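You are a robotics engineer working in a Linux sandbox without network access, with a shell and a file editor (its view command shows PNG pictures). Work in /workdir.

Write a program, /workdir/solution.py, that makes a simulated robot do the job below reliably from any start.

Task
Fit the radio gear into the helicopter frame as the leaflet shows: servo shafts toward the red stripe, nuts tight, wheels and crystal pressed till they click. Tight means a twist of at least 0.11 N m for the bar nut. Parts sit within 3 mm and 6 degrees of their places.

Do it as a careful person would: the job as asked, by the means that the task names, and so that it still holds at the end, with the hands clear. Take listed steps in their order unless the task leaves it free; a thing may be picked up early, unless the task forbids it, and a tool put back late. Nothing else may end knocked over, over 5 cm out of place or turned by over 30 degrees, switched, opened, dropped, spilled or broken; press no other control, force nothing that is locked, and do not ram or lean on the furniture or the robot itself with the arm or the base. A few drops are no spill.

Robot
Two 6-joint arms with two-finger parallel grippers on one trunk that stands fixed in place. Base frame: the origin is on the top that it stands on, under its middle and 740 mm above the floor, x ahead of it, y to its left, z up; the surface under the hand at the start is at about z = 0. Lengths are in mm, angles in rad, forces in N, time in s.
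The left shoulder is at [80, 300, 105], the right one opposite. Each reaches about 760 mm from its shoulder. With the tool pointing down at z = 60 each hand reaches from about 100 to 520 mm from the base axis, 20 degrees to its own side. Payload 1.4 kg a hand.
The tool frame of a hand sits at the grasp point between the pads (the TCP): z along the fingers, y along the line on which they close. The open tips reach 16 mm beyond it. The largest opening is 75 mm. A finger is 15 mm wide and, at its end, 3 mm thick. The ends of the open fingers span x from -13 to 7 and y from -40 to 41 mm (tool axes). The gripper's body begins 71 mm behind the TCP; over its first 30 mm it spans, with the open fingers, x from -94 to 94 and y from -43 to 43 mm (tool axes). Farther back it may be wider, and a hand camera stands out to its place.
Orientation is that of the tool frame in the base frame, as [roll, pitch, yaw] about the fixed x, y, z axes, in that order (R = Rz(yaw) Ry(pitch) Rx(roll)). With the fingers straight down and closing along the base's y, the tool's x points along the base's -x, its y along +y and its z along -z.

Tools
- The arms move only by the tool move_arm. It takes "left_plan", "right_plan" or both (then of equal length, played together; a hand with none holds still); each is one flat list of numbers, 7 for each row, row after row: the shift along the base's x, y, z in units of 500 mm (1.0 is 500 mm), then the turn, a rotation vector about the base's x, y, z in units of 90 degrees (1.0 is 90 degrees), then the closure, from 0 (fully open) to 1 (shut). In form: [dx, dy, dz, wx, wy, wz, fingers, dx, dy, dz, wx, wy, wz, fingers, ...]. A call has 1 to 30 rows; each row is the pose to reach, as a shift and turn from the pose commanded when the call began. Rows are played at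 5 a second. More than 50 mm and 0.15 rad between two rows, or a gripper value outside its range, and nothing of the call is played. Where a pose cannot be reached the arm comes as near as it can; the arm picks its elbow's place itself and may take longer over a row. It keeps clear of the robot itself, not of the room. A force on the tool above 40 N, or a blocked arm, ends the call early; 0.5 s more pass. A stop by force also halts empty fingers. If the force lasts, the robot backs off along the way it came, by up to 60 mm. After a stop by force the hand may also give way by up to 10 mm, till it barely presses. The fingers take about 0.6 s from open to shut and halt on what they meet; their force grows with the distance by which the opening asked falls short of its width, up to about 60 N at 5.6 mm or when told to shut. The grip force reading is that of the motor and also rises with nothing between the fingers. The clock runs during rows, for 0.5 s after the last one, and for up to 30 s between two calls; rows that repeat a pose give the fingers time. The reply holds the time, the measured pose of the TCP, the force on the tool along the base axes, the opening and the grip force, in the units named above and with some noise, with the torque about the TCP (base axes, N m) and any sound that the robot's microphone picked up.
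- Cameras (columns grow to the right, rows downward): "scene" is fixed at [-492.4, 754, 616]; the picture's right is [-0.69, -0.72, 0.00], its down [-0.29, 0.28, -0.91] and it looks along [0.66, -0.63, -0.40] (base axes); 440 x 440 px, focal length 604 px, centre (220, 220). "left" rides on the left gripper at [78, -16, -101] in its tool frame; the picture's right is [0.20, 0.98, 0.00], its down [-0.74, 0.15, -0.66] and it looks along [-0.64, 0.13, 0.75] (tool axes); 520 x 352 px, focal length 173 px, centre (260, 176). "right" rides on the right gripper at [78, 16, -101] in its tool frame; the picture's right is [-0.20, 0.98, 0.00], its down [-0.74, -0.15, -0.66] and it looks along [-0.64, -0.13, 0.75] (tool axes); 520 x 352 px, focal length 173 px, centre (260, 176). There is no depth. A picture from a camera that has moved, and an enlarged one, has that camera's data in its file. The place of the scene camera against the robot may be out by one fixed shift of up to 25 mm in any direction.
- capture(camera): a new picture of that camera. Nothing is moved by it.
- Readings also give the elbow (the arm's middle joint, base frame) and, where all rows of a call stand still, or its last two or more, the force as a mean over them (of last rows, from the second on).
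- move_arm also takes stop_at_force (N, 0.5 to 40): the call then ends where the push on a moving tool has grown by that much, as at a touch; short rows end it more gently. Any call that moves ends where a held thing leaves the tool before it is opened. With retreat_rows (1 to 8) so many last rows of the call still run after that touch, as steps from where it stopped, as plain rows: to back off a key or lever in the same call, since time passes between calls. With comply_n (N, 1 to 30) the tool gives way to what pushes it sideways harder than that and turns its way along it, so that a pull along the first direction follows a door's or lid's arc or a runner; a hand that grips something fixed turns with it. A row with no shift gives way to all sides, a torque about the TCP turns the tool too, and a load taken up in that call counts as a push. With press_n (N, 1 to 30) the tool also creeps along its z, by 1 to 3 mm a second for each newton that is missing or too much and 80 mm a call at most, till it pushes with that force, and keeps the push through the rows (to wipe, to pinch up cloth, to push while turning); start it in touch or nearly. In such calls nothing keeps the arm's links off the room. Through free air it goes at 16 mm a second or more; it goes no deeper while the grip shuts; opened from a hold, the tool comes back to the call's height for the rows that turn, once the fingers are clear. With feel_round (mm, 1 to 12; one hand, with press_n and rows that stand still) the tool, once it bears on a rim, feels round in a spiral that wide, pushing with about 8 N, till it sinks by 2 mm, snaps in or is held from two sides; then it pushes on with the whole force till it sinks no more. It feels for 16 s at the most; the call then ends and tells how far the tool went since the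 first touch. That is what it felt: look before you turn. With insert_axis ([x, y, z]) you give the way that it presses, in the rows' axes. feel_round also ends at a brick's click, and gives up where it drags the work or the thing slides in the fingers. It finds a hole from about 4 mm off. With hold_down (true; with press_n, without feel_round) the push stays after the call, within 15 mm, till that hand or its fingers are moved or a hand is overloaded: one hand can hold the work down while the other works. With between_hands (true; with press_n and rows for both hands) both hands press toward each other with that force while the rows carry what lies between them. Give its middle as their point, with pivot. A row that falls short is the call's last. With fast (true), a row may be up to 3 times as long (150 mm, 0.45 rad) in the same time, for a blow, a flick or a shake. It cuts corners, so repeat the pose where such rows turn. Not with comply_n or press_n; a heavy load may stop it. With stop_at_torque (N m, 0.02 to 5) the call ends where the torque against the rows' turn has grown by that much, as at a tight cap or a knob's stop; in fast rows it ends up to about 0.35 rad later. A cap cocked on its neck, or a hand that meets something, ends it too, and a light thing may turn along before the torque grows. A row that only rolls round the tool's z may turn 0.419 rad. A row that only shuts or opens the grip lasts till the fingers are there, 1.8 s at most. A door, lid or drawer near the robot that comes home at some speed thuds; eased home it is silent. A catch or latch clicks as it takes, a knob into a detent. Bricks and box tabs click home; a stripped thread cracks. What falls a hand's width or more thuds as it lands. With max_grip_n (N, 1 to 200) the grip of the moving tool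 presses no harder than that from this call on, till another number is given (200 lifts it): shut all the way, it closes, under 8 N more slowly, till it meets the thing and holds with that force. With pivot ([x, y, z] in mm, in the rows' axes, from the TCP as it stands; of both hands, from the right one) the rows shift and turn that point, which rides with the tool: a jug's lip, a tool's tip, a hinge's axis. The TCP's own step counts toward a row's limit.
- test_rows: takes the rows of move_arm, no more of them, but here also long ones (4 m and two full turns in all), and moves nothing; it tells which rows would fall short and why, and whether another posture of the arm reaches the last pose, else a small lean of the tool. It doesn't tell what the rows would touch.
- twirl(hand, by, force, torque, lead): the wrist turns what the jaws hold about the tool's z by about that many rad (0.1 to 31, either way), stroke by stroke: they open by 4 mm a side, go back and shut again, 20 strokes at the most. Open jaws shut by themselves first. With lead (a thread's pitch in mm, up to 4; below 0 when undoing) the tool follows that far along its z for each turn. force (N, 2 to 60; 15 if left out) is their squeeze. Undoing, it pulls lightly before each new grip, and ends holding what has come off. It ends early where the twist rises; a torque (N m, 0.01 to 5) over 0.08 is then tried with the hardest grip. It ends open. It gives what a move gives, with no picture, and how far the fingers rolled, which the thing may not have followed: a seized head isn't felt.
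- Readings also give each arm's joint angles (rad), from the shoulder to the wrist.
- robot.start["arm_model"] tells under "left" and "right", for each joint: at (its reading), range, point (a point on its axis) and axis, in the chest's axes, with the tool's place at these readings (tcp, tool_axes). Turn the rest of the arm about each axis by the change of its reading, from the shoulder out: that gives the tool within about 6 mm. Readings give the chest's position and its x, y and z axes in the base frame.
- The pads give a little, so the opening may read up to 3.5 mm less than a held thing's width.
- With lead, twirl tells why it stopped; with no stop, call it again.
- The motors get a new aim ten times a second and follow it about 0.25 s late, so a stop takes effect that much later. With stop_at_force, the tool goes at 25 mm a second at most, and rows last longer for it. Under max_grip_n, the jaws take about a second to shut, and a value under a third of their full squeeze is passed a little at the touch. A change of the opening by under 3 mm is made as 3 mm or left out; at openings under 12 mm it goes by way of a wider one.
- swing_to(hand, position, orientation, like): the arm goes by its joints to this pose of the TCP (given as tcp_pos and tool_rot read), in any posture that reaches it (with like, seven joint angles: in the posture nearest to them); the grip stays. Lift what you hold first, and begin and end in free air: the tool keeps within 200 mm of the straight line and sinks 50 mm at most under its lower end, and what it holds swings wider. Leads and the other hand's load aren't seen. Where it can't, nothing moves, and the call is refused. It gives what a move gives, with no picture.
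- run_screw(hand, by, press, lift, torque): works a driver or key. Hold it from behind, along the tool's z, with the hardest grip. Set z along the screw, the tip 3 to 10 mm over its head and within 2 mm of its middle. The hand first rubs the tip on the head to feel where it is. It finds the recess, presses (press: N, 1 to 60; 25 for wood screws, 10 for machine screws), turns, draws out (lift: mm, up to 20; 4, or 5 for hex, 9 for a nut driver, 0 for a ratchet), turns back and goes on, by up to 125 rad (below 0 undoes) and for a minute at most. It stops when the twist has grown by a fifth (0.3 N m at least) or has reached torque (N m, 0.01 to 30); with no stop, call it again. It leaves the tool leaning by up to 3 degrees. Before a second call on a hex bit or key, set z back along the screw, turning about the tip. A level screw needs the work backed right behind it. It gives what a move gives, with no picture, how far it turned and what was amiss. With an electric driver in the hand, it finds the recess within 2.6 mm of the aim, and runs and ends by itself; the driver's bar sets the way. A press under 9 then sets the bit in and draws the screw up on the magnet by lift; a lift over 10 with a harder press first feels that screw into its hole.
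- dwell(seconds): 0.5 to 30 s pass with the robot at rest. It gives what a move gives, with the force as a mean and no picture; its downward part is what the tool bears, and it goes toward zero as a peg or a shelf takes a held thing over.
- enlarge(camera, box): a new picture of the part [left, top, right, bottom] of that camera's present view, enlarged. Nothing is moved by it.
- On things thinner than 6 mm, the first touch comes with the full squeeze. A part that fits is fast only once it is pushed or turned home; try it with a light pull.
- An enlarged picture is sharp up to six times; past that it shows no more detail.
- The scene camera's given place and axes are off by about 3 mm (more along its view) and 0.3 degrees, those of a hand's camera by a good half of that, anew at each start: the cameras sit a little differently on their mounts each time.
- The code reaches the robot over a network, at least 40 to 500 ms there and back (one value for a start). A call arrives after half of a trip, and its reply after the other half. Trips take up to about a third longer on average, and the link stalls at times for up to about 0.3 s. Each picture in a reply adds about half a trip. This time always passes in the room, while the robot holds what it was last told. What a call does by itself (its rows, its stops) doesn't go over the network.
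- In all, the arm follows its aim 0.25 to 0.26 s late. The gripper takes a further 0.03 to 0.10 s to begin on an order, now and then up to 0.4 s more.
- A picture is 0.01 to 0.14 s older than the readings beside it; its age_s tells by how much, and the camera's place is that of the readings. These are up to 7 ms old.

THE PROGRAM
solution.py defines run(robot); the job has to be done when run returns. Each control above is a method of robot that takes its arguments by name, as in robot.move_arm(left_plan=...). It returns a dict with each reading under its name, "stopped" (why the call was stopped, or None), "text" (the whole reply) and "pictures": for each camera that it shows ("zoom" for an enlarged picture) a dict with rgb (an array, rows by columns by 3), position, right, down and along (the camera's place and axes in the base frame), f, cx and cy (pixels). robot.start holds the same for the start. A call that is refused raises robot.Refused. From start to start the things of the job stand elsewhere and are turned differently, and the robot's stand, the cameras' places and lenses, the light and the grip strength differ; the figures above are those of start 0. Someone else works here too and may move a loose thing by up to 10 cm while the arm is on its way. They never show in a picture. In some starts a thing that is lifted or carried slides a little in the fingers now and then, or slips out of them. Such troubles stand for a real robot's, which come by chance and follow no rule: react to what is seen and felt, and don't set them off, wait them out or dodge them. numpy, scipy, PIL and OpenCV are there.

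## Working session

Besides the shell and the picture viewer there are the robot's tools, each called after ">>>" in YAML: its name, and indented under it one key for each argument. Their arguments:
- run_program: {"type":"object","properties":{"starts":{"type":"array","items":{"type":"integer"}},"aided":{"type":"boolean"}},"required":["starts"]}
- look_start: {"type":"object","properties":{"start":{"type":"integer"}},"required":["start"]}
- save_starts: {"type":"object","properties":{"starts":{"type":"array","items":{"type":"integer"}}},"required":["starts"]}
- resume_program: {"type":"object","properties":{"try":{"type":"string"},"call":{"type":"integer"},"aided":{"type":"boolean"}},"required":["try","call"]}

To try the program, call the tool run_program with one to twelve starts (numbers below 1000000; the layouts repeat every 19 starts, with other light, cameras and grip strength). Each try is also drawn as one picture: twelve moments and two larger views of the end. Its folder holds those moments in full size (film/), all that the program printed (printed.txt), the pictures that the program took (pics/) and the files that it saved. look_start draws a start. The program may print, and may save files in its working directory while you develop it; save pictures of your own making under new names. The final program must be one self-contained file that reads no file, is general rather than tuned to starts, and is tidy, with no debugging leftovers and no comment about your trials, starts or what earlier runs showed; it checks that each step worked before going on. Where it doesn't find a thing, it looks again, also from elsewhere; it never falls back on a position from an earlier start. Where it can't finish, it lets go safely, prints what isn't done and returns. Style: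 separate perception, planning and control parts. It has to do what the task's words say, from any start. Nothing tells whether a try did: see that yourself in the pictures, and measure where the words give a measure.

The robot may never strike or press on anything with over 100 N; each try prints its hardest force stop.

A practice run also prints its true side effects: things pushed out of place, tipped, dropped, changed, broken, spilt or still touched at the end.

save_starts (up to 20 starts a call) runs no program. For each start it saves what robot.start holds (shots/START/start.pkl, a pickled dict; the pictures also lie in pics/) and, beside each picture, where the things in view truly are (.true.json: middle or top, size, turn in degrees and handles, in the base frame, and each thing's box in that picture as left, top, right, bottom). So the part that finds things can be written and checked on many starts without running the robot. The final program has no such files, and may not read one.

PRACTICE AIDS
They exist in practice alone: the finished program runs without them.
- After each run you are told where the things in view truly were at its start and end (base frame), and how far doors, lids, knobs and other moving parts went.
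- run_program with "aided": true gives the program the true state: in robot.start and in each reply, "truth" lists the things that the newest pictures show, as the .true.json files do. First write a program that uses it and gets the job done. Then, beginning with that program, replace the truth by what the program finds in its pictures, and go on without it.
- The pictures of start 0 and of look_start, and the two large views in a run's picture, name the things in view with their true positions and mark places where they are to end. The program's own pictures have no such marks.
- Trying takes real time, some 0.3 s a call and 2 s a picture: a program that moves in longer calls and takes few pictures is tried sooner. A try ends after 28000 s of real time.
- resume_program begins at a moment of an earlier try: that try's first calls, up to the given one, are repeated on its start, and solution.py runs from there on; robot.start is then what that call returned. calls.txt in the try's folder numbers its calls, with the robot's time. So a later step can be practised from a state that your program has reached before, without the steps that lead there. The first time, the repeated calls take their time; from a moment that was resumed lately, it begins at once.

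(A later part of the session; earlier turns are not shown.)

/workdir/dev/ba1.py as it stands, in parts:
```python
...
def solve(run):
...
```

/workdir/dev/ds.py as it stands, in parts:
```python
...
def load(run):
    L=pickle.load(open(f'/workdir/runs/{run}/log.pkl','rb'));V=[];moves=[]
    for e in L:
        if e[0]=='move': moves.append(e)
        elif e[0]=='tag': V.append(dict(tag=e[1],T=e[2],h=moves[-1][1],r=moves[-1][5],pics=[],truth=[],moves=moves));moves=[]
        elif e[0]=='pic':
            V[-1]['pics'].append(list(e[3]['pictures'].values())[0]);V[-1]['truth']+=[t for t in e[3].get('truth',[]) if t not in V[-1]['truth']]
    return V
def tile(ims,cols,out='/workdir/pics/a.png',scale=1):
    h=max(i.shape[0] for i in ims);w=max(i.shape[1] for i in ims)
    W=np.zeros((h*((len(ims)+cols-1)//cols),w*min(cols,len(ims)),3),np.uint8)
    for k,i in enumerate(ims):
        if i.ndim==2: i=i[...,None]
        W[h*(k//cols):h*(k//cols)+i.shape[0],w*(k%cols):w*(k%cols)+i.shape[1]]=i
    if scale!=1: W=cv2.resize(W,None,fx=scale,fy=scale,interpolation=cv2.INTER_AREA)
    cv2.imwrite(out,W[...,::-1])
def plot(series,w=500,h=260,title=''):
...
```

View /workdir/pics/a.png

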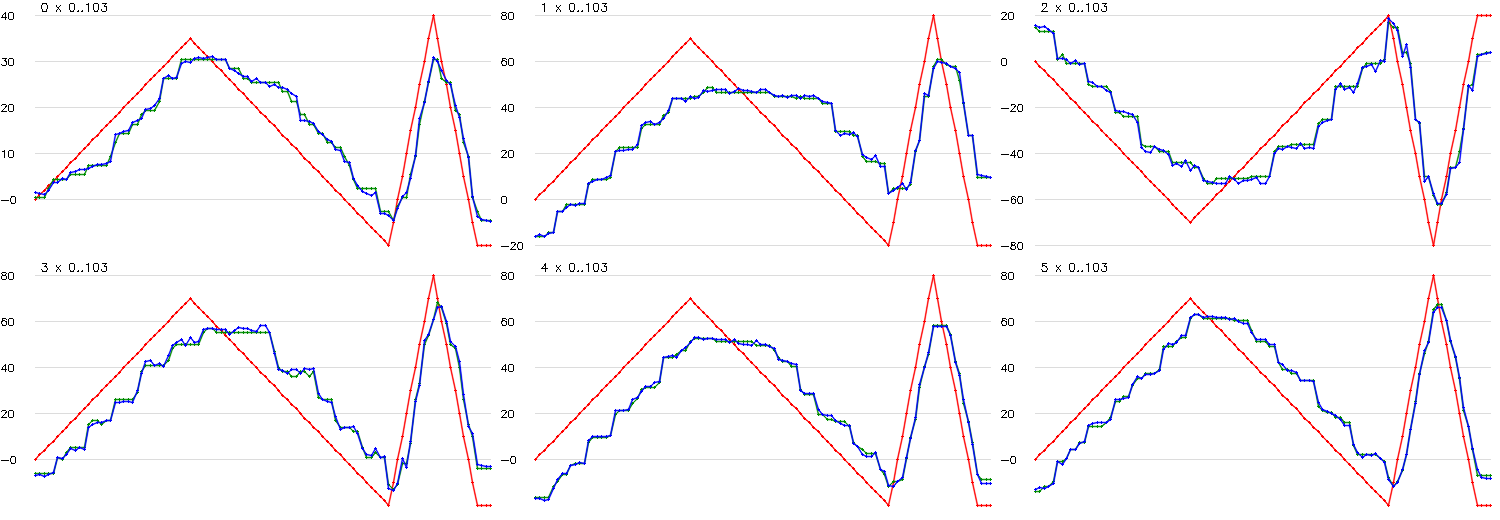

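View /workdir/pics/b.png

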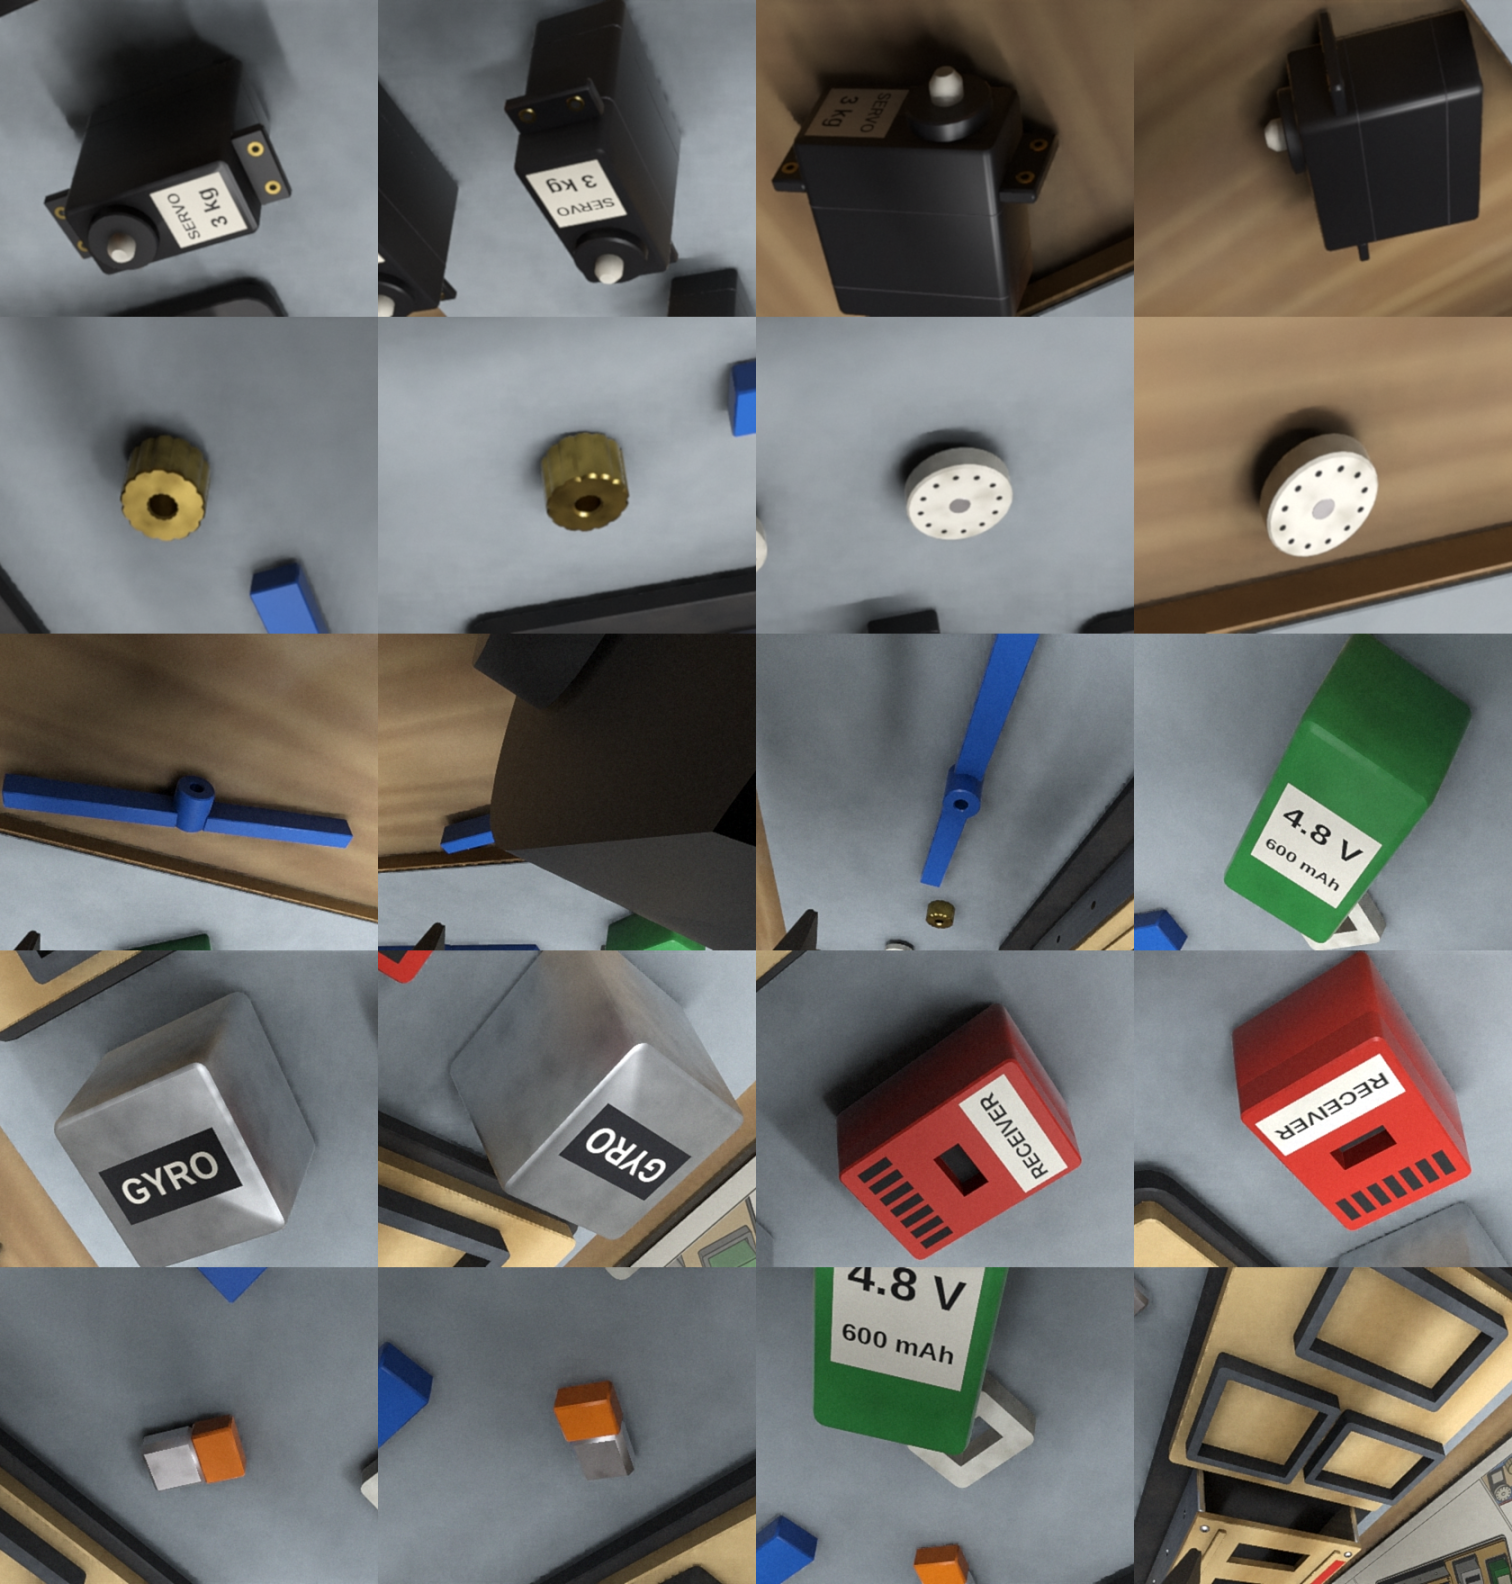

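```bash
cd /workdir
mkdir -p src; cat > src/a_head.py <<'E'
"""Fit the radio gear into the helicopter frame.

The file has five parts: models (the arm, the hand and the things), perception (finding
them in pictures), planning (grasps and paths), control (driving the soft joints) and the
job itself.  Lengths are in mm and angles in rad; a pose is a 4 x 4 matrix.
"""
import itertools
import os
from dataclasses import dataclass, field
from functools import cached_property, lru_cache

os.environ.setdefault("OPENBLAS_NUM_THREADS", "1")

import cv2
import numpy as np
from scipy.optimize import least_squares, lsq_linear
from scipy.spatial import ConvexHull
from scipy.spatial.transform import Rotation

cv2.setNumThreads(1)

# ======================================================================================
# Geometry
# ======================================================================================

DEG = np.pi / 180
X, Y, Z = np.eye(3)
HANDS = ("right", "left")


def norm(v, **options):
    return np.linalg.norm(v, axis=-1, **options)


def unit(v):
    return v / np.maximum(norm(v, keepdims=True), 1e-9)


def turn(vector):
    """Rotation matrices of rotation vectors."""
    vector = np.asarray(vector, float)
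    return Rotation.from_rotvec(vector.reshape(-1, 3)).as_matrix().reshape(vector.shape + (3,))


def turn_of(matrix):
    """Rotation vectors of rotation matrices or poses."""
    matrix = matrix[..., :3, :3]
    return Rotation.from_matrix(matrix.reshape(-1, 3, 3)).as_rotvec().reshape(matrix.shape[:-1])


def pose(position=(0, 0, 0), rotation=np.eye(3)):
    position, rotation = np.asarray(position, float), np.asarray(rotation, float)
    out = np.zeros(np.broadcast_shapes(position.shape[:-1], rotation.shape[:-2]) + (4, 4))
    out[..., :3, :3], out[..., :3, 3], out[..., 3, 3] = rotation, position, 1
    return out


def inverse(frame):
    back = np.swapaxes(frame[..., :3, :3], -1, -2)
    return pose(-(back @ frame[..., :3, 3:])[..., 0], back)


def carry(frame, points):
    """Points given in a frame (or in each of many), as seen from outside it."""
    points = np.asarray(points)
    if points.ndim == 1:
        return frame[..., :3, :3] @ points + frame[..., :3, 3]
    return points @ np.swapaxes(frame[..., :3, :3], -1, -2) + frame[..., None, :3, 3]


def shifted(frame, by):
    return pose(frame[..., :3, 3] + by, frame[..., :3, :3])


def nudged(frame, step):
    """A pose moved by step[:3] and turned about its own origin by step[3:]."""
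    return pose(frame[..., :3, 3] + step[..., :3], turn(step[..., 3:]) @ frame[..., :3, :3])


def step_between(start, end):
    """The step that nudges start onto end."""
    return np.concatenate([end[..., :3, 3] - start[..., :3, 3], turn_of(end @ inverse(start))], -1)


def angle_between(a, b):
    return np.arccos(np.clip((unit(a) * unit(b)).sum(-1), -1, 1))


def swing(a, b):
    """The smallest rotation that takes direction a to direction b."""
    return turn(unit(np.cross(a, b)) * angle_between(a, b)[..., None])


def other(hand):
    return HANDS[hand == "right"]


def side(hand):
    return 1 if hand == "left" else -1


E
cat > src/b_models.py <<'E'
# ======================================================================================
# Models: the arm
# ======================================================================================

LINKS = np.array([[0, 0, 0], [20, 0, 0], [0, 0, 264], [-60, 0, 245], [0, 0, 74], [0, 0, 0.]])
JOINT_AXES = np.array([Z, Y, Y, Y, X, Z])
WRIST_TO_TOOL = np.array([44, 0, 166.3])
JOINT_LOW = np.array([-2.58, -1.535, 0.035, -1.535, -1.535, -2.059])
JOINT_HIGH = np.array([2.58, 2.059, 3.054, 1.535, 1.535, 2.059])
FULL_OPENING = 75.0
TIP = np.array([1.0, 0, 16])


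def shoulder(hand):
    return np.array([60.0, 300 * side(hand), 105])


def chain(hand, joints):
    """The tool's pose and each joint's point and axis, for one or many postures."""
    joints = np.asarray(joints, float)
    place, axes = shoulder(hand), np.broadcast_to(np.eye(3), joints.shape[:-1] + (3, 3))
    turns = turn(joints[..., None] * JOINT_AXES)
    points, directions = [], []
    for j in range(6):
        place = place + axes @ LINKS[j]
        axes = axes @ turns[..., j, :, :]
        points.append(place)
        directions.append(axes @ JOINT_AXES[j])
    return pose(place + axes @ WRIST_TO_TOOL, axes), np.stack(points, -2), np.stack(directions, -2)


def tool_pose(hand, joints):
    return chain(hand, joints)[0]


def jacobian(hand, joints, point):
    """Shift of a point that rides with the tool, and the tool's turn, for each joint."""
    _, points, axes = chain(hand, joints)
    return np.vstack([np.cross(axes, point - points).T, axes.T])


def joints_for(hand, tool):
    """Joint angles for one or many tool poses; NaN beyond the arm's length."""
    wrist = carry(tool, -WRIST_TO_TOOL) - shoulder(hand)
    swivel = np.arctan2(wrist[..., 1], wrist[..., 0])
    axes = turn(-swivel[..., None] * Z) @ tool[..., :3, :3]
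    pitch = np.arctan2(axes[..., 0, 2], axes[..., 2, 2]) % (2 * np.pi)
    out = norm(wrist[..., :2]) - LINKS[1, 0] - LINKS[4, 2] * np.sin(pitch)
    up = wrist[..., 2] - LINKS[4, 2] * np.cos(pitch)
    upper, fore = norm(LINKS[2]), norm(LINKS[3])
    cosine = (out ** 2 + up ** 2 - upper ** 2 - fore ** 2) / (2 * upper * fore)
    bend = np.arccos(np.where(np.abs(cosine) < 1, cosine, np.nan))
    lift = np.arctan2(out, up) - np.arctan2(fore * np.sin(bend), upper + fore * np.cos(bend))
    elbow = bend - np.arctan2(LINKS[3, 0], LINKS[3, 2])
    return np.stack([swivel, lift, elbow, pitch - lift - elbow,
                     -np.arcsin(np.clip(axes[..., 1, 2], -1, 1)),
                     np.arctan2(axes[..., 1, 0], axes[..., 1, 1])], -1)


def weight_torque(hand, joints):
    """The torque (N m) that the arm's own weight puts on each joint."""
    tool, points, axes = chain(hand, joints)
    masses = ((points[1:3].mean(0), 1.5, 2), (points[2:4].mean(0), 1.0, 3),
              (points[4], 0.8, 4), (carry(tool, [-34, 0, -86.]), 0.8, 6))
    torque = np.zeros(6)
    for centre, mass, count in masses:
        moments = np.cross(centre - points[:count], -9.8e-3 * mass * Z)
        torque[:count] += (axes[:count] * moments).sum(1)
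    return torque


# ======================================================================================
# Models: colours and shapes
# ======================================================================================

# Each material as blobs (mean, spread) in log brightness, log red/green and log green/blue,
# taken relative to the mat.
COLOURS = {
    "mat": [((-0.1, 0, 0), (0.35, 0.025, 0.03))],
    "wood": [((-0.3, 0.32, 0.40), (0.45, 0.05, 0.08))],
    "ply": [((0.1, 0.22, 0.42), (0.35, 0.05, 0.1))],
    "black": [((-1.3, 0.07, 0.07), (0.45, 0.05, 0.06))],
    "white": [((0.3, 0.08, 0.11), (0.25, 0.03, 0.04)), ((-0.3, 0.12, 0.15), (0.3, 0.05, 0.06))],
    "silver": [((-0.1, 0.06, 0.05), (0.4, 0.04, 0.04))],
    "brass": [((-0.5, 0.25, 0.8), (0.55, 0.08, 0.2))],
    "blue": [((-0.3, -0.6, -0.55), (0.45, 0.25, 0.2))],
    "green": [((-0.7, -0.7, 0.7), (0.5, 0.3, 0.25))],
    "red": [((-0.4, 1.2, 0.1), (0.5, 0.35, 0.1))],
    "orange": [((-0.3, 0.7, 0.95), (0.45, 0.15, 0.3))],
}
MATERIAL = {name: index for index, name in enumerate(COLOURS)}
MAT_TOP = 12.0


@dataclass
class Solid:
    """A convex piece of a shape: its corners, material and the radius of its edges."""
    corners: np.ndarray
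    material: str
    rounding: float = 0.0
    radius: float = 0.0
    printed: bool = False
    traced: bool = True

    @cached_property
    def planes(self):
        planes = ConvexHull(self.corners).equations
        return planes[np.unique(planes.round(4) + 0.0, axis=0, return_index=True)[1]]

    def edges(self, spacing):
        """Rows of point, tangent, the normals of the two faces, and rounding radius."""
        rows = []
        if self.radius:
            middle = self.corners.mean(0) * [1, 1, 0]
            low, high = self.corners[:, 2].min(), self.corners[:, 2].max()
            count = max(8, int(2 * np.pi * self.radius / spacing))
            for a in np.arange(count) * 2 * np.pi / count:
                out = np.array([np.cos(a), np.sin(a), 0])
                for height, cap in ((high, Z), (low, -Z))[:1 if self.printed else 2]:
                    rim = middle + out * self.radius + height * Z
                    rows.append([*rim, *np.cross(Z, out), *cap, *out, self.rounding])
            for height in np.arange(low + spacing / 2, high, spacing):
                for way in (Z, -Z):
                    rows.append([*(middle + height * Z), *way, 0, 0, 0, 0, 0, 0, self.radius])
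            return rows
        on = np.abs(self.corners @ self.planes[:, :3].T + self.planes[:, 3]) < 1e-3
        for a, b in itertools.combinations(np.argsort(-self.planes[:, 2]), 2):
            ends = self.corners[on[:, a] & on[:, b]]
            if len(ends) != 2 or self.printed and self.planes[a, 2] < 0.9:
                continue
            length = norm(ends[1] - ends[0]) - 2 * self.rounding
            count, along = round(length / spacing), unit(ends[1] - ends[0])
            for k in range(count):
                point = ends.mean(0) + along * length * ((k + 0.5) / count - 0.5)
                rows.append([*point, *along, *self.planes[a, :3], *self.planes[b, :3], self.rounding])
        return rows


def block(xs, ys, zs, material, rounding=0.0, **options):
    """A box; a single number for xs or ys is a width about the middle."""
    xs, ys = [(-v / 2, v / 2) if np.isscalar(v) else v for v in (xs, ys)]
    return Solid(np.array(list(itertools.product(xs, ys, zs)), float), material, rounding, **options)


def drum(x, y, diameter, zs, material, rounding=0.0, **options):
    angles = np.arange(16) * np.pi / 8
    corners = [(x + 0.505 * diameter * np.cos(a), y + 0.505 * diameter * np.sin(a), z)
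               for a in angles for z in zs]
    return Solid(np.array(corners), material, rounding, diameter / 2, **options)


def label(xs, ys, z, material):
    return block(xs, ys, (z, z + 0.1), material, printed=True)


def dot(x, y, diameter, z, material):
    return drum(x, y, diameter, (z, z + 0.1), material, printed=True)


class Shape:
    """A union of convex solids, with points sampled along its edges and over its skin."""

    def __init__(self, solids, spacing=2.0):
        self.solids, self.spacing = solids, spacing
        self.planes = np.vstack([s.planes for s in solids])
        self.owner = np.repeat(np.arange(len(solids)), [len(s.planes) for s in solids])
        self.first = np.searchsorted(self.owner, np.arange(len(solids)))
        self.materials = np.array([MATERIAL[s.material] for s in solids])
        self.printed = np.array([s.printed for s in solids])
        self.centres = np.array([s.corners.mean(0) for s in solids])
        self.radii = np.array([norm(s.corners - c).max() for s, c in zip(solids, self.centres)])
        self.corners = np.vstack([s.corners for s in solids if not s.printed])
        self.low, self.high = self.corners.min(0), self.corners.max(0)
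        self.middle = (self.low + self.high) / 2
        self.radius = norm(self.corners - self.middle).max()

    @cached_property
    def edges(self):
        return np.array([row + [k] for k, solid in enumerate(self.solids) if solid.traced
                         for row in solid.edges(self.spacing)])

    def distances(self, points):
        """How far each point lies outside each solid (a lower bound; negative inside)."""
        return np.maximum.reduceat(self.planes[:, :3] @ points.T + self.planes[:, 3:], self.first)

    @cached_property
    def skin(self):
        """Points spread over the outer surface, their normals (scaled by area) and materials."""
        rng = np.random.default_rng(0)
        faces = [(s.corners[corner], plane[:3], k) for k, s in enumerate(self.solids) if not s.printed
                 for hull in [ConvexHull(s.corners)] for corner, plane in zip(hull.simplices, hull.equations)]
        corners, normals, owners = map(np.array, zip(*faces))
        areas = norm(np.cross(corners[:, 1] - corners[:, 0], corners[:, 2] - corners[:, 0])) / 2
        chosen = rng.choice(len(areas), 6000, p=areas / areas.sum())
        points = np.einsum("nk,nkj->nj", rng.dirichlet([1, 1, 1], len(chosen)), corners[chosen])
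        covered = self.distances(points + 0.05 * normals[chosen]) < 0
        free = ~covered[~self.printed].any(0)
        top = np.where(covered.any(0), len(covered) - 1 - covered[::-1].argmax(0), owners[chosen])
        points, normals, top = points[free], normals[chosen][free], top[free]
        count = 600 if self.radius > 100 else 220
        keep, gaps = [], np.full(len(points), np.inf)
        for _ in range(count):
            keep.append(gaps.argmax())
            gaps = np.minimum(gaps, norm(points - points[keep[-1]]))
        return points[keep], normals[keep] * areas.sum() * free.mean() / count, self.materials[top[keep]]


@dataclass(eq=False)
class Body:
    """A shape at a pose."""
    shape: Shape
    pose: np.ndarray


E
cat > src/d_fit.py <<'E'
# ======================================================================================
# Perception: pictures and colours
# ======================================================================================

COLOUR_LOW = np.array([-2.8, -1.4, -1.2], np.float32)
COLOUR_STEP = np.array([0.1, 0.02, 0.025], np.float32)
COLOUR_BINS = (38, 160, 120)


@lru_cache
def colour_table():
    """For each material and colour bin, how well (0 to 1) the colour suits the material."""
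    axes = [low + step * np.arange(n) for low, step, n in zip(COLOUR_LOW, COLOUR_STEP, COLOUR_BINS)]
    density = np.zeros((len(COLOURS),) + COLOUR_BINS, np.float32)
    for row, blobs in zip(density, COLOURS.values()):
        for mean, spread in blobs:
            a, b, c = [(((axis - m) / s) ** 2).astype(np.float32) for axis, m, s in zip(axes, mean, spread)]
            row += (1 + (a[:, None, None] + b[:, None] + c) / 8) ** -5.5 / np.prod(spread) ** 0.5
    density = density.reshape(len(COLOURS), -1)
    return (density / (0.7 * density + 0.3 * density.sum(0) + 0.03)).astype(np.float16)


class View:
    """A picture with the place of its camera and the bodies that may hide things in it."""

    def __init__(self, picture, camera, mat_colour):
        self.rgb = np.ascontiguousarray(picture["rgb"], np.uint8)
        self.f = picture["f"]
        self.centre = np.array([picture["cx"], picture["cy"]]) - 0.5
        self.size = np.array(self.rgb.shape[1::-1])
        self.camera = camera
        self.mat_colour = mat_colour
        self.blockers = []

    @property
    def eye(self):
        return self.camera[:3, 3]

    def project(self, points):
        """Pixels and depths of points."""
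        local = (points - self.eye) @ self.camera[:3, :3]
        depth = np.maximum(local[..., 2], 1e-3)
        return local[..., :2] / depth[..., None] * self.f + self.centre, depth

    def shows(self, pixels, margin=0):
        return ((pixels >= margin) & (pixels <= self.size - 1 - margin)).all(-1)

    def rays(self, pixels):
        flat = (np.asarray(pixels, float) - self.centre) / self.f
        return flat @ self.camera[:3, :2].T + self.camera[:3, 2]

    def on_level(self, pixels, height):
        rays = self.rays(pixels)
        return self.eye + rays * (height - self.eye[2]) / np.minimum(rays[..., 2:], -1e-6)

    def sample(self, pixels, blur=0):
        """Colours at an (n, m, 2) array of pixels, from the picture smoothed blur times."""
        image = self.pyramid[blur]
        return cv2.remap(image, (pixels / 2 ** max(blur - 1, 0)).astype(np.float32), None,
                         cv2.INTER_LINEAR, borderMode=cv2.BORDER_REPLICATE).astype(np.float32)

    @cached_property
    def pyramid(self):
        levels = [cv2.GaussianBlur(self.rgb, (0, 0), 0.7), cv2.GaussianBlur(self.rgb, (0, 0), 1.3)]
        for _ in range(2):
            levels.append(cv2.pyrDown(levels[-1]))
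        return levels

    def bins(self, features):
        index = np.rint((features - self.mat_colour - COLOUR_LOW) / COLOUR_STEP).astype(np.int32)
        return np.ravel_multi_index(np.moveaxis(index, -1, 0), COLOUR_BINS, mode="clip").astype(np.int32)

    @cached_property
    def binned(self):
        return self.bins(colour_features(self.pyramid[0]))

    def suits(self, *materials):
        """A picture of how well each pixel suits one of the materials."""
        return np.max([colour_table()[MATERIAL[m]][self.binned].astype(np.float32) for m in materials], 0)


def colour_features(rgb):
    logs = np.log(np.asarray(rgb, np.float32) + 12)
    return logs @ np.array([[0.3, 1, 0], [0.5, -1, 1], [0.2, 0, -1]], np.float32)


def cast(bodies, eye, targets, skip=None):
    """Cast rays from the eye through the targets.

    Gives where each first meets a body (1 at its target), the material there (-1 for none)
    and the body's index.  skip names, for each ray, a solid of the first body to pass through.
    """
    rays = targets - eye
    nearest, material, which = np.zeros(len(rays)), np.full(len(rays), -1), np.full(len(rays), -1)
    if not len(rays):
        return nearest, material, which
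    axis = unit(unit(rays).mean(0))
    spread = np.arccos(np.clip((unit(rays) @ axis).min(), -1, 1))
    for index, body in enumerate(bodies):
        shape, axes = body.shape, body.pose[:3, :3]
        origin = (eye - body.pose[:3, 3]) @ axes
        offsets = shape.centres - origin
        away = np.sqrt((offsets ** 2).sum(1))
        off_axis = np.arccos(np.clip(offsets @ (axis @ axes) / away, -1, 1))
        near = (away < shape.radii) | (off_axis < spread + np.arcsin(np.minimum(shape.radii / away, 1)))
        if not near.any():
            continue
        local = (rays @ axes).T.astype(np.float32)
        for k in np.flatnonzero(near):
            planes = shape.solids[k].planes
            outside = planes[:, :3] @ origin + planes[:, 3] + 1e-7
            if outside.max() < 0:
                continue
            closeness = (planes[:, :3] / -outside[:, None]).astype(np.float32) @ local
            entry = closeness[outside > 0].min(0)
            hit = (entry > closeness[outside < 0].max(0)) & (entry > nearest)
            if index == 0 and skip is not None:
                hit &= skip != k
            nearest[hit], material[hit], which[hit] = entry[hit], shape.materials[k], index
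    return 1 / np.maximum(nearest, 1e-6), material, which


# ======================================================================================
# Perception: fitting a shape to pictures
# ======================================================================================

@dataclass
class Outline:
    """The edges of a shape that a view shows, in the shape's own axes."""
    points: np.ndarray
    tangents: np.ndarray
    outward: np.ndarray
    inner: np.ndarray
    outer: np.ndarray


def outline(body, view, others):
    """Sample the visible edges of a body, with the materials to be expected on either side."""
    shape, edges = body.shape, body.shape.edges
    point, tangent, first, second = (edges[:, k:k + 3] for k in (0, 3, 6, 9))
    radius, owner = edges[:, 12:13], edges[:, 13].astype(int)
    sight = unit(carry(inverse(body.pose), view.eye) - point)
    facing = np.stack([(first * sight).sum(1), (second * sight).sum(1)])
    flank, printed = ~first.any(1), shape.printed[owner]
    across = unit(np.cross(tangent, sight))
    crease = (facing.min(0) > 0.12) & ~printed
    leading = np.where((facing[0] > facing[1])[:, None] | printed[:, None], second, first)
    across *= np.where(flank, 1, np.sign((across * leading).sum(1)))[:, None]
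    bulge = np.where(crease[:, None], unit(first + second), across)
    seen = point + radius * (bulge - first - second)
    sharp = np.where(flank[:, None], seen, point)
    keep = np.where(printed, facing[0] > 0.15, flank | (facing.max(0) > 0.12))
    keep &= np.abs((tangent * sight).sum(1)) < 0.95
    keep &= view.shows(view.project(carry(body.pose, seen))[0], 3)
    keep = np.flatnonzero(keep)
    targets = carry(body.pose, sharp[keep] + 0.15 * across[keep])
    reach, behind, _ = cast([body, *others, *view.blockers], view.eye, targets, owner[keep])
    gap = (reach - 1) * norm(targets - view.eye)
    inner = shape.materials[owner[keep]]
    fold = crease[keep] & (gap > 0.6)
    outer = np.where(fold, inner, behind)
    shown = (gap > -0.6) & (fold | (outer != inner)) & ~(fold & (inner == MATERIAL["black"]))
    keep = keep[shown]
    return Outline(seen[keep], tangent[keep], across[keep], inner[shown], outer[shown])


def measure_edges(edges, frame, view, slack):
    """Search across each edge for the colour step that belongs to it, within slack (mm).

    Gives the offsets in pixels, their weights, the strength (0 to 1) of the step found at
    the edge itself, and each offset's derivative by a shift of the edge.
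    """
    points = carry(frame, edges.points)
    pixels, depth = view.project(points)
    along = unit(view.project(points + edges.tangents @ frame[:3, :3].T)[0] - pixels)
    outward = view.project(points + edges.outward @ frame[:3, :3].T)[0] - pixels
    normal = along[:, ::-1] * [1, -1]
    normal *= np.sign((normal * outward).sum(1))[:, None]
    sigma = max(slack * view.f / np.median(depth), 1.2)
    level = int(np.clip(np.round(np.log2(sigma / 2.5)), 0, 3))
    stride = 2.0 ** level
    half = int(np.ceil(2.2 * sigma / stride)) + 3
    offsets = np.arange(-half, half + 1) * stride
    colours = view.sample(pixels[:, None] + offsets[:, None] * normal[:, None], level)
    features = colour_features(colours)
    change = (colours[:, 3:-1] - colours[:, 1:-3]) / (colours[:, 4:] + colours[:, :-4] + 30)
    change = change @ np.array([[0.6, 2.5, 0], [1, -2.5, 2.5], [0.4, 0, -2.5]], np.float32)
    step = np.sqrt((change ** 2).sum(-1))
    bins, table = view.bins(features), colour_table()
    inner = table[edges.inner[:, None], bins].astype(np.float32)
    outer = np.where(edges.outer[:, None] < 0, 1 - inner, table[edges.outer[:, None], bins])
    agree = np.where((edges.inner == edges.outer)[:, None], inner[:, :-4] * inner[:, 4:] - 0.7,
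                     0.65 * (inner[:, :-4] - inner[:, 4:]) + 0.35 * (outer[:, 4:] - outer[:, :-4]))
    strength = step ** 2 / (step ** 2 + 0.1 ** 2) * np.clip(0.45 + 0.75 * agree, 0.03, 1)
    sharp = np.sqrt(((colours[:, 3:-1] - colours[:, 1:-3]) ** 2).sum(-1))
    left, middle, right = sharp[:, :-2], sharp[:, 1:-1], sharp[:, 2:]
    peak = (middle >= left) & (middle > right)
    place = offsets[3:-3] + stride * 0.5 * (right - left) / np.maximum(2 * middle - left - right, 1e-3) * peak
    strength = strength[:, 1:-1] * peak
    near = np.exp(-0.5 * (place / sigma) ** 2)
    vote = strength ** 2 * near
    total = vote.sum(1) + 1e-9
    found = (vote * place).sum(1) / total
    doubt = (vote * (place - found[:, None]) ** 2).sum(1) / total
    weight = total / (total + 0.06) / (doubt + (0.45 * sigma) ** 2)
    flat = (pixels - view.centre) / view.f
    slope = np.c_[normal, -(normal * flat).sum(1)] @ view.camera[:3, :3].T * (view.f / depth)[:, None]
    return found, weight, (strength * near).max(1), slope


@dataclass
class Fit:
    """A fitted pose, the share of its edges that the pictures confirm, and its certainty."""
    pose: np.ndarray
    support: float
    count: int
    information: np.ndarray


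def stiffness(shift, twist, axes=np.eye(3)):
    """The weight of a prior with these spreads along and about the given axes."""
    weights = 1 / np.concatenate([np.broadcast_to(shift, 3), np.broadcast_to(twist, 3)]) ** 2
    both = np.kron(np.eye(2), axes[:3, :3])
    return both @ np.diag(weights) @ both.T


def fit_edges(shape, start, views, others, prior, slack=2.0, anchor=None, pivot=None):
    """Refine a pose until the shape's edges lie on those in the views.

    The prior holds the pivot (a point of the shape) near where it is in the anchor pose.
    """
    pivot = pose(shape.middle if pivot is None else pivot)
    anchor = (start if anchor is None else anchor) @ pivot
    at, back = start @ pivot, inverse(pivot)
    slacks = [s for s in slack * 0.7 ** np.arange(12) if s > 0.25] + [0.2] * 3
    traced_at = None
    for slack in slacks:
        frame = at @ back
        if traced_at is None or (np.abs(step_between(traced_at, at)) > [1.5] * 3 + [0.06] * 3).any():
            outlines, traced_at = [outline(Body(shape, frame), v, others) for v in views], at
        information, pull, strengths = np.zeros((6, 6)), np.zeros(6), []
        for edges, view in zip(outlines, views):
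            if len(edges.points) > 3:
                found, weight, strength, slope = measure_edges(edges, frame, view, slack)
                rows = np.c_[slope, np.cross(carry(frame, edges.points) - at[:3, 3], slope)]
                weight *= min(0.5, 60 / len(weight))
                information += rows.T @ (rows * weight[:, None])
                pull += rows.T @ (found * weight)
                strengths.append(np.minimum(strength / np.where(edges.inner == edges.outer, 0.3, 0.55), 1))
        if not strengths:
            return Fit(frame, 0.0, 0, information)
        at = nudged(at, np.linalg.solve(information + prior, pull + prior @ step_between(at, anchor)))
    strengths = np.concatenate(strengths)
    return Fit(at @ back, float(strengths.mean()), len(strengths), information)


E
cat > dev/dims.py <<'E'
P0=dict(sl=40,sw=20,sh=35.5,f0=26.5,f1=29,fl=54,fw=18,sx=10,bd=15,bh=38,shd=6,la=-18,lb=-1.5,lw=16,
 bw=12,bt=7.5,hole=7,nd=17.7,nh=7,wd=23,w0=4,hub=10,wdot=4.5,
 rl0=-20,rl1=-8.5,rlw=28,rs=6.5,rsw=13,rp0=11,rp1=19,gl=15,glw=28,btl=24,btw=23,cw=11,ct=5,c0=12,
 deck=53,dt=4,dx=92,d0=-145,d1=25,slx=41,sly=21,studx=27.5,st0=36.5,st1=43.5,base=22,floor=25,rim=34,rw=4,bx=0,by=122,rx=29,ry=64,gx=-29,gy=64,rail0=30,rail1=34,railh=2.5,wall=46,fx=116,fy0=26,fy1=147,basex=124,basey=300,gap=1)
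def build(p):
    class p_: pass
    p_.__dict__
    p=type('P',(),p)
    S={}
    S['servo']=Shape([block(p.sl,p.sw,(0,p.sh),'black',1),block(p.fl,p.fw,(p.f0,p.f1),'black',.4),drum(p.sx,0,p.bd,(p.sh,p.bh),'black'),drum(p.sx,0,p.shd,(p.bh,43),'white',2),label((p.la,p.lb),p.lw,p.sh,'white')])
    S['clamp bar']=Shape([block(p.bw,152,(0,p.bt),'blue',.5),drum(0,0,16,(0,16),'blue',.5),dot(0,0,p.hole,16,'black')],2.5)
    S['bar nut']=Shape([drum(0,0,p.nd,(0,11),'brass',.5),dot(0,0,p.nh,11,'black')],1.2)
    S['servo wheel']=Shape([drum(0,0,p.wd,(p.w0,9),'white',.3),drum(0,0,p.hub,(0,p.w0),'white'),dot(0,0,p.wdot,9,'silver')],1.2)
    S['red receiver']=Shape([block(46,32,(0,22),'red',1.2),label((p.rl0,p.rl1),p.rlw,22,'white'),label(p.rs,p.rsw,22,'black')]+[label((p.rp0,p.rp1),(y-1.5,y+1.5),22,'black') for y in (np.arange(6)-2.5)*4.6])
    S['silver gyro']=Shape([block(40,40,(0,34),'silver',2),label(p.gl,p.glw,34,'black')])
    S['flight battery']=Shape([block(56,29,(0,29),'green',2),label(p.btl,p.btw,29,'white')])
    S['receiver crystal']=Shape([block(p.ct,p.cw,(0,p.c0),'silver',.8),block(6,12,(p.c0,21),'orange',.6)],1)
    F=[block(p.basex,p.basey,(12,p.base),'black',1),block(p.fx,(p.fy0,p.fy1),(p.base,p.floor),'ply')]
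    zs=(p.deck-p.dt,p.deck)
    ys=[p.d0]+[y+s*p.sly/2 for y in (-120,-80,-40,0) for s in (-1,1)]+[p.d1]
    F+=[block(p.slx,ys[k:k+2],zs,'ply') for k in range(0,10,2)]
    for s in (-1,1):
        F+=[block((s*p.slx/2,s*p.dx/2),(p.d0,p.d1),zs,'ply'),block((s*(p.wall-3),s*p.wall),(p.d0,p.d1),(p.base,zs[0]),'black'),block((s*p.rail0,s*p.rail1),(-140,20),(p.deck,p.deck+p.railh),'ply'),drum(s*p.studx,-60,5,(p.deck,78),'silver',.5)]
    F.append(label((p.st0,p.st1),(-130,10),p.deck,'red'))
    for x,y,a,b in ((p.bx,p.by,56,29),(p.rx,p.ry,46,32),(p.gx,p.gy,40,40)):
        a=(a+p.gap)/2;b=(b+p.gap)/2
        for s in (-1,1): F+=[block((x+s*a,x+s*(a+p.rw)),(y-b-p.rw,y+b+p.rw),(p.floor,p.rim),'black'),block((x-a,x+a),(y+s*b,y+s*(b+p.rw)),(p.floor,p.rim),'black')]
    S['frame']=Shape(F,4)
    return S
E
cat > dev/eng.py <<'E'
import glob
for f in sorted(glob.glob('/workdir/src/*.py')): exec(compile(open(f).read(),f,'exec'))
from ds import load,tile,plot
import pickle,time,sys
np.set_printoptions(precision=2,suppress=True,linewidth=180)
def draw(view,bodies,others=(),im=None,col=(0,255,0),k=1):
    im=cv2.resize(view.rgb,None,fx=k,fy=k,interpolation=cv2.INTER_CUBIC) if im is None else im
    for b in bodies:
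        e=outline(b,view,[o for o in list(others)+list(bodies) if o is not b]);u=view.project(carry(b.pose,e.points))[0]
        for p,a,c in zip(u,e.inner,e.outer): cv2.circle(im,np.rint(((p+.5)*k-.5)*16).astype(int),14,col if a!=c else (255,0,255),-1,cv2.LINE_AA,4)
    return im
def cam_pose(c): return pose(c['position'],Rotation.from_matrix(np.c_[c['right'],c['down'],c['along']]).as_matrix())
def read_tool(r,h): return pose(r[h+'_tcp_pos'],Rotation.from_euler('xyz',r[h+'_tool_rot']).as_matrix())
E
cat > dev/g1.py <<'E'
from eng import *
exec(open('dims.py').read())
V=load('008_start18')
OFF={'right':np.radians([1.3,.5,-.08,-3.,1.04,-.3]),'left':np.radians([1.47,.1,0,-.3,1.18,-.08])}
M={h:np.mean([inverse(read_tool(v['r'],h))@cam_pose(v['pics'][0]) for v in V if v['h']==h],0) for h in HANDS}
for h in HANDS: print(h,M[h][:3,3],turn_of(M[h]).round(5).tolist());M[h]=pose(M[h][:3,3],turn(turn_of(M[h])))
S=build(P0);mc=colour_features([140,150,160])
ground=Body(Shape([block((-219,79),(-290,290),(0,12),'mat'),block(2000,2000,(-10,0),'wood')]),pose([430,68,0]))
F=Body(S['frame'],pose([430,68,0]));ims=[];out=[]
for v in V:
    h=v['h'];v['views']=[View(c,tool_pose(h,joints_for(h,cam_pose(c)@inverse(M[h]))+OFF[h])@M[h],mc) for c in v['pics']]
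    t=time.time();f=fit_edges(F.shape,F.pose,v['views'],[ground],stiffness(3,.01),3)
    print(v['T'],f.count,round(f.support,2),step_between(F.pose,f.pose)*[1,1,1,57,57,57],round(time.time()-t,2)) if v['T'][0]==430 else 0
    if v['T'][0]==430: ims.append(draw(v['views'][2],[Body(F.shape,f.pose)],[ground],k=1.5))
pickle.dump([dict(T=v['T'],h=v['h'],pics=v['pics'],cams=[w.camera for w in v['views']],truth=v['truth']) for v in V],open('close.pkl','wb'))
tile([ims[k] for k in (0,3,6,7)],2)
E
cd dev; python3 g1.py
```

```text
right [  77.12   15.89 -101.17] [-0.51607, -0.63249, 1.68993]
left [  77.79  -16.02 -100.72] [-0.5993, -0.48842, 1.30376]
(430, -20, 53) 1598 0.67 [ 6.26  5.03 -1.5   0.78  1.2   1.18] 0.06
(430, -20, 53) 1318 0.67 [ 5.99  4.76 -3.07  0.39  0.95  0.87] 0.05
(430, 10, 53) 1686 0.66 [ 4.24  6.65 -1.05  0.49  0.87  1.48] 0.06
(430, 10, 53) 1473 0.63 [ 5.54  4.99 -2.58  0.55  0.81  0.81] 0.05
(430, 50, 53) 1501 0.74 [ 5.94  6.16 -0.55  0.41  0.43  1.1 ] 0.07
(430, 50, 53) 1534 0.64 [ 6.42  3.77 -1.92 -0.57 -0.93  1.62] 0.07
(430, 150, 30) 1276 0.37 [-0.18  6.03  1.96 -0.61 -0.42 -1.99] 0.06
(430, 150, 30) 1848 0.69 [ 7.05  6.02  0.02 -0.26 -0.02  1.02] 0.09
```

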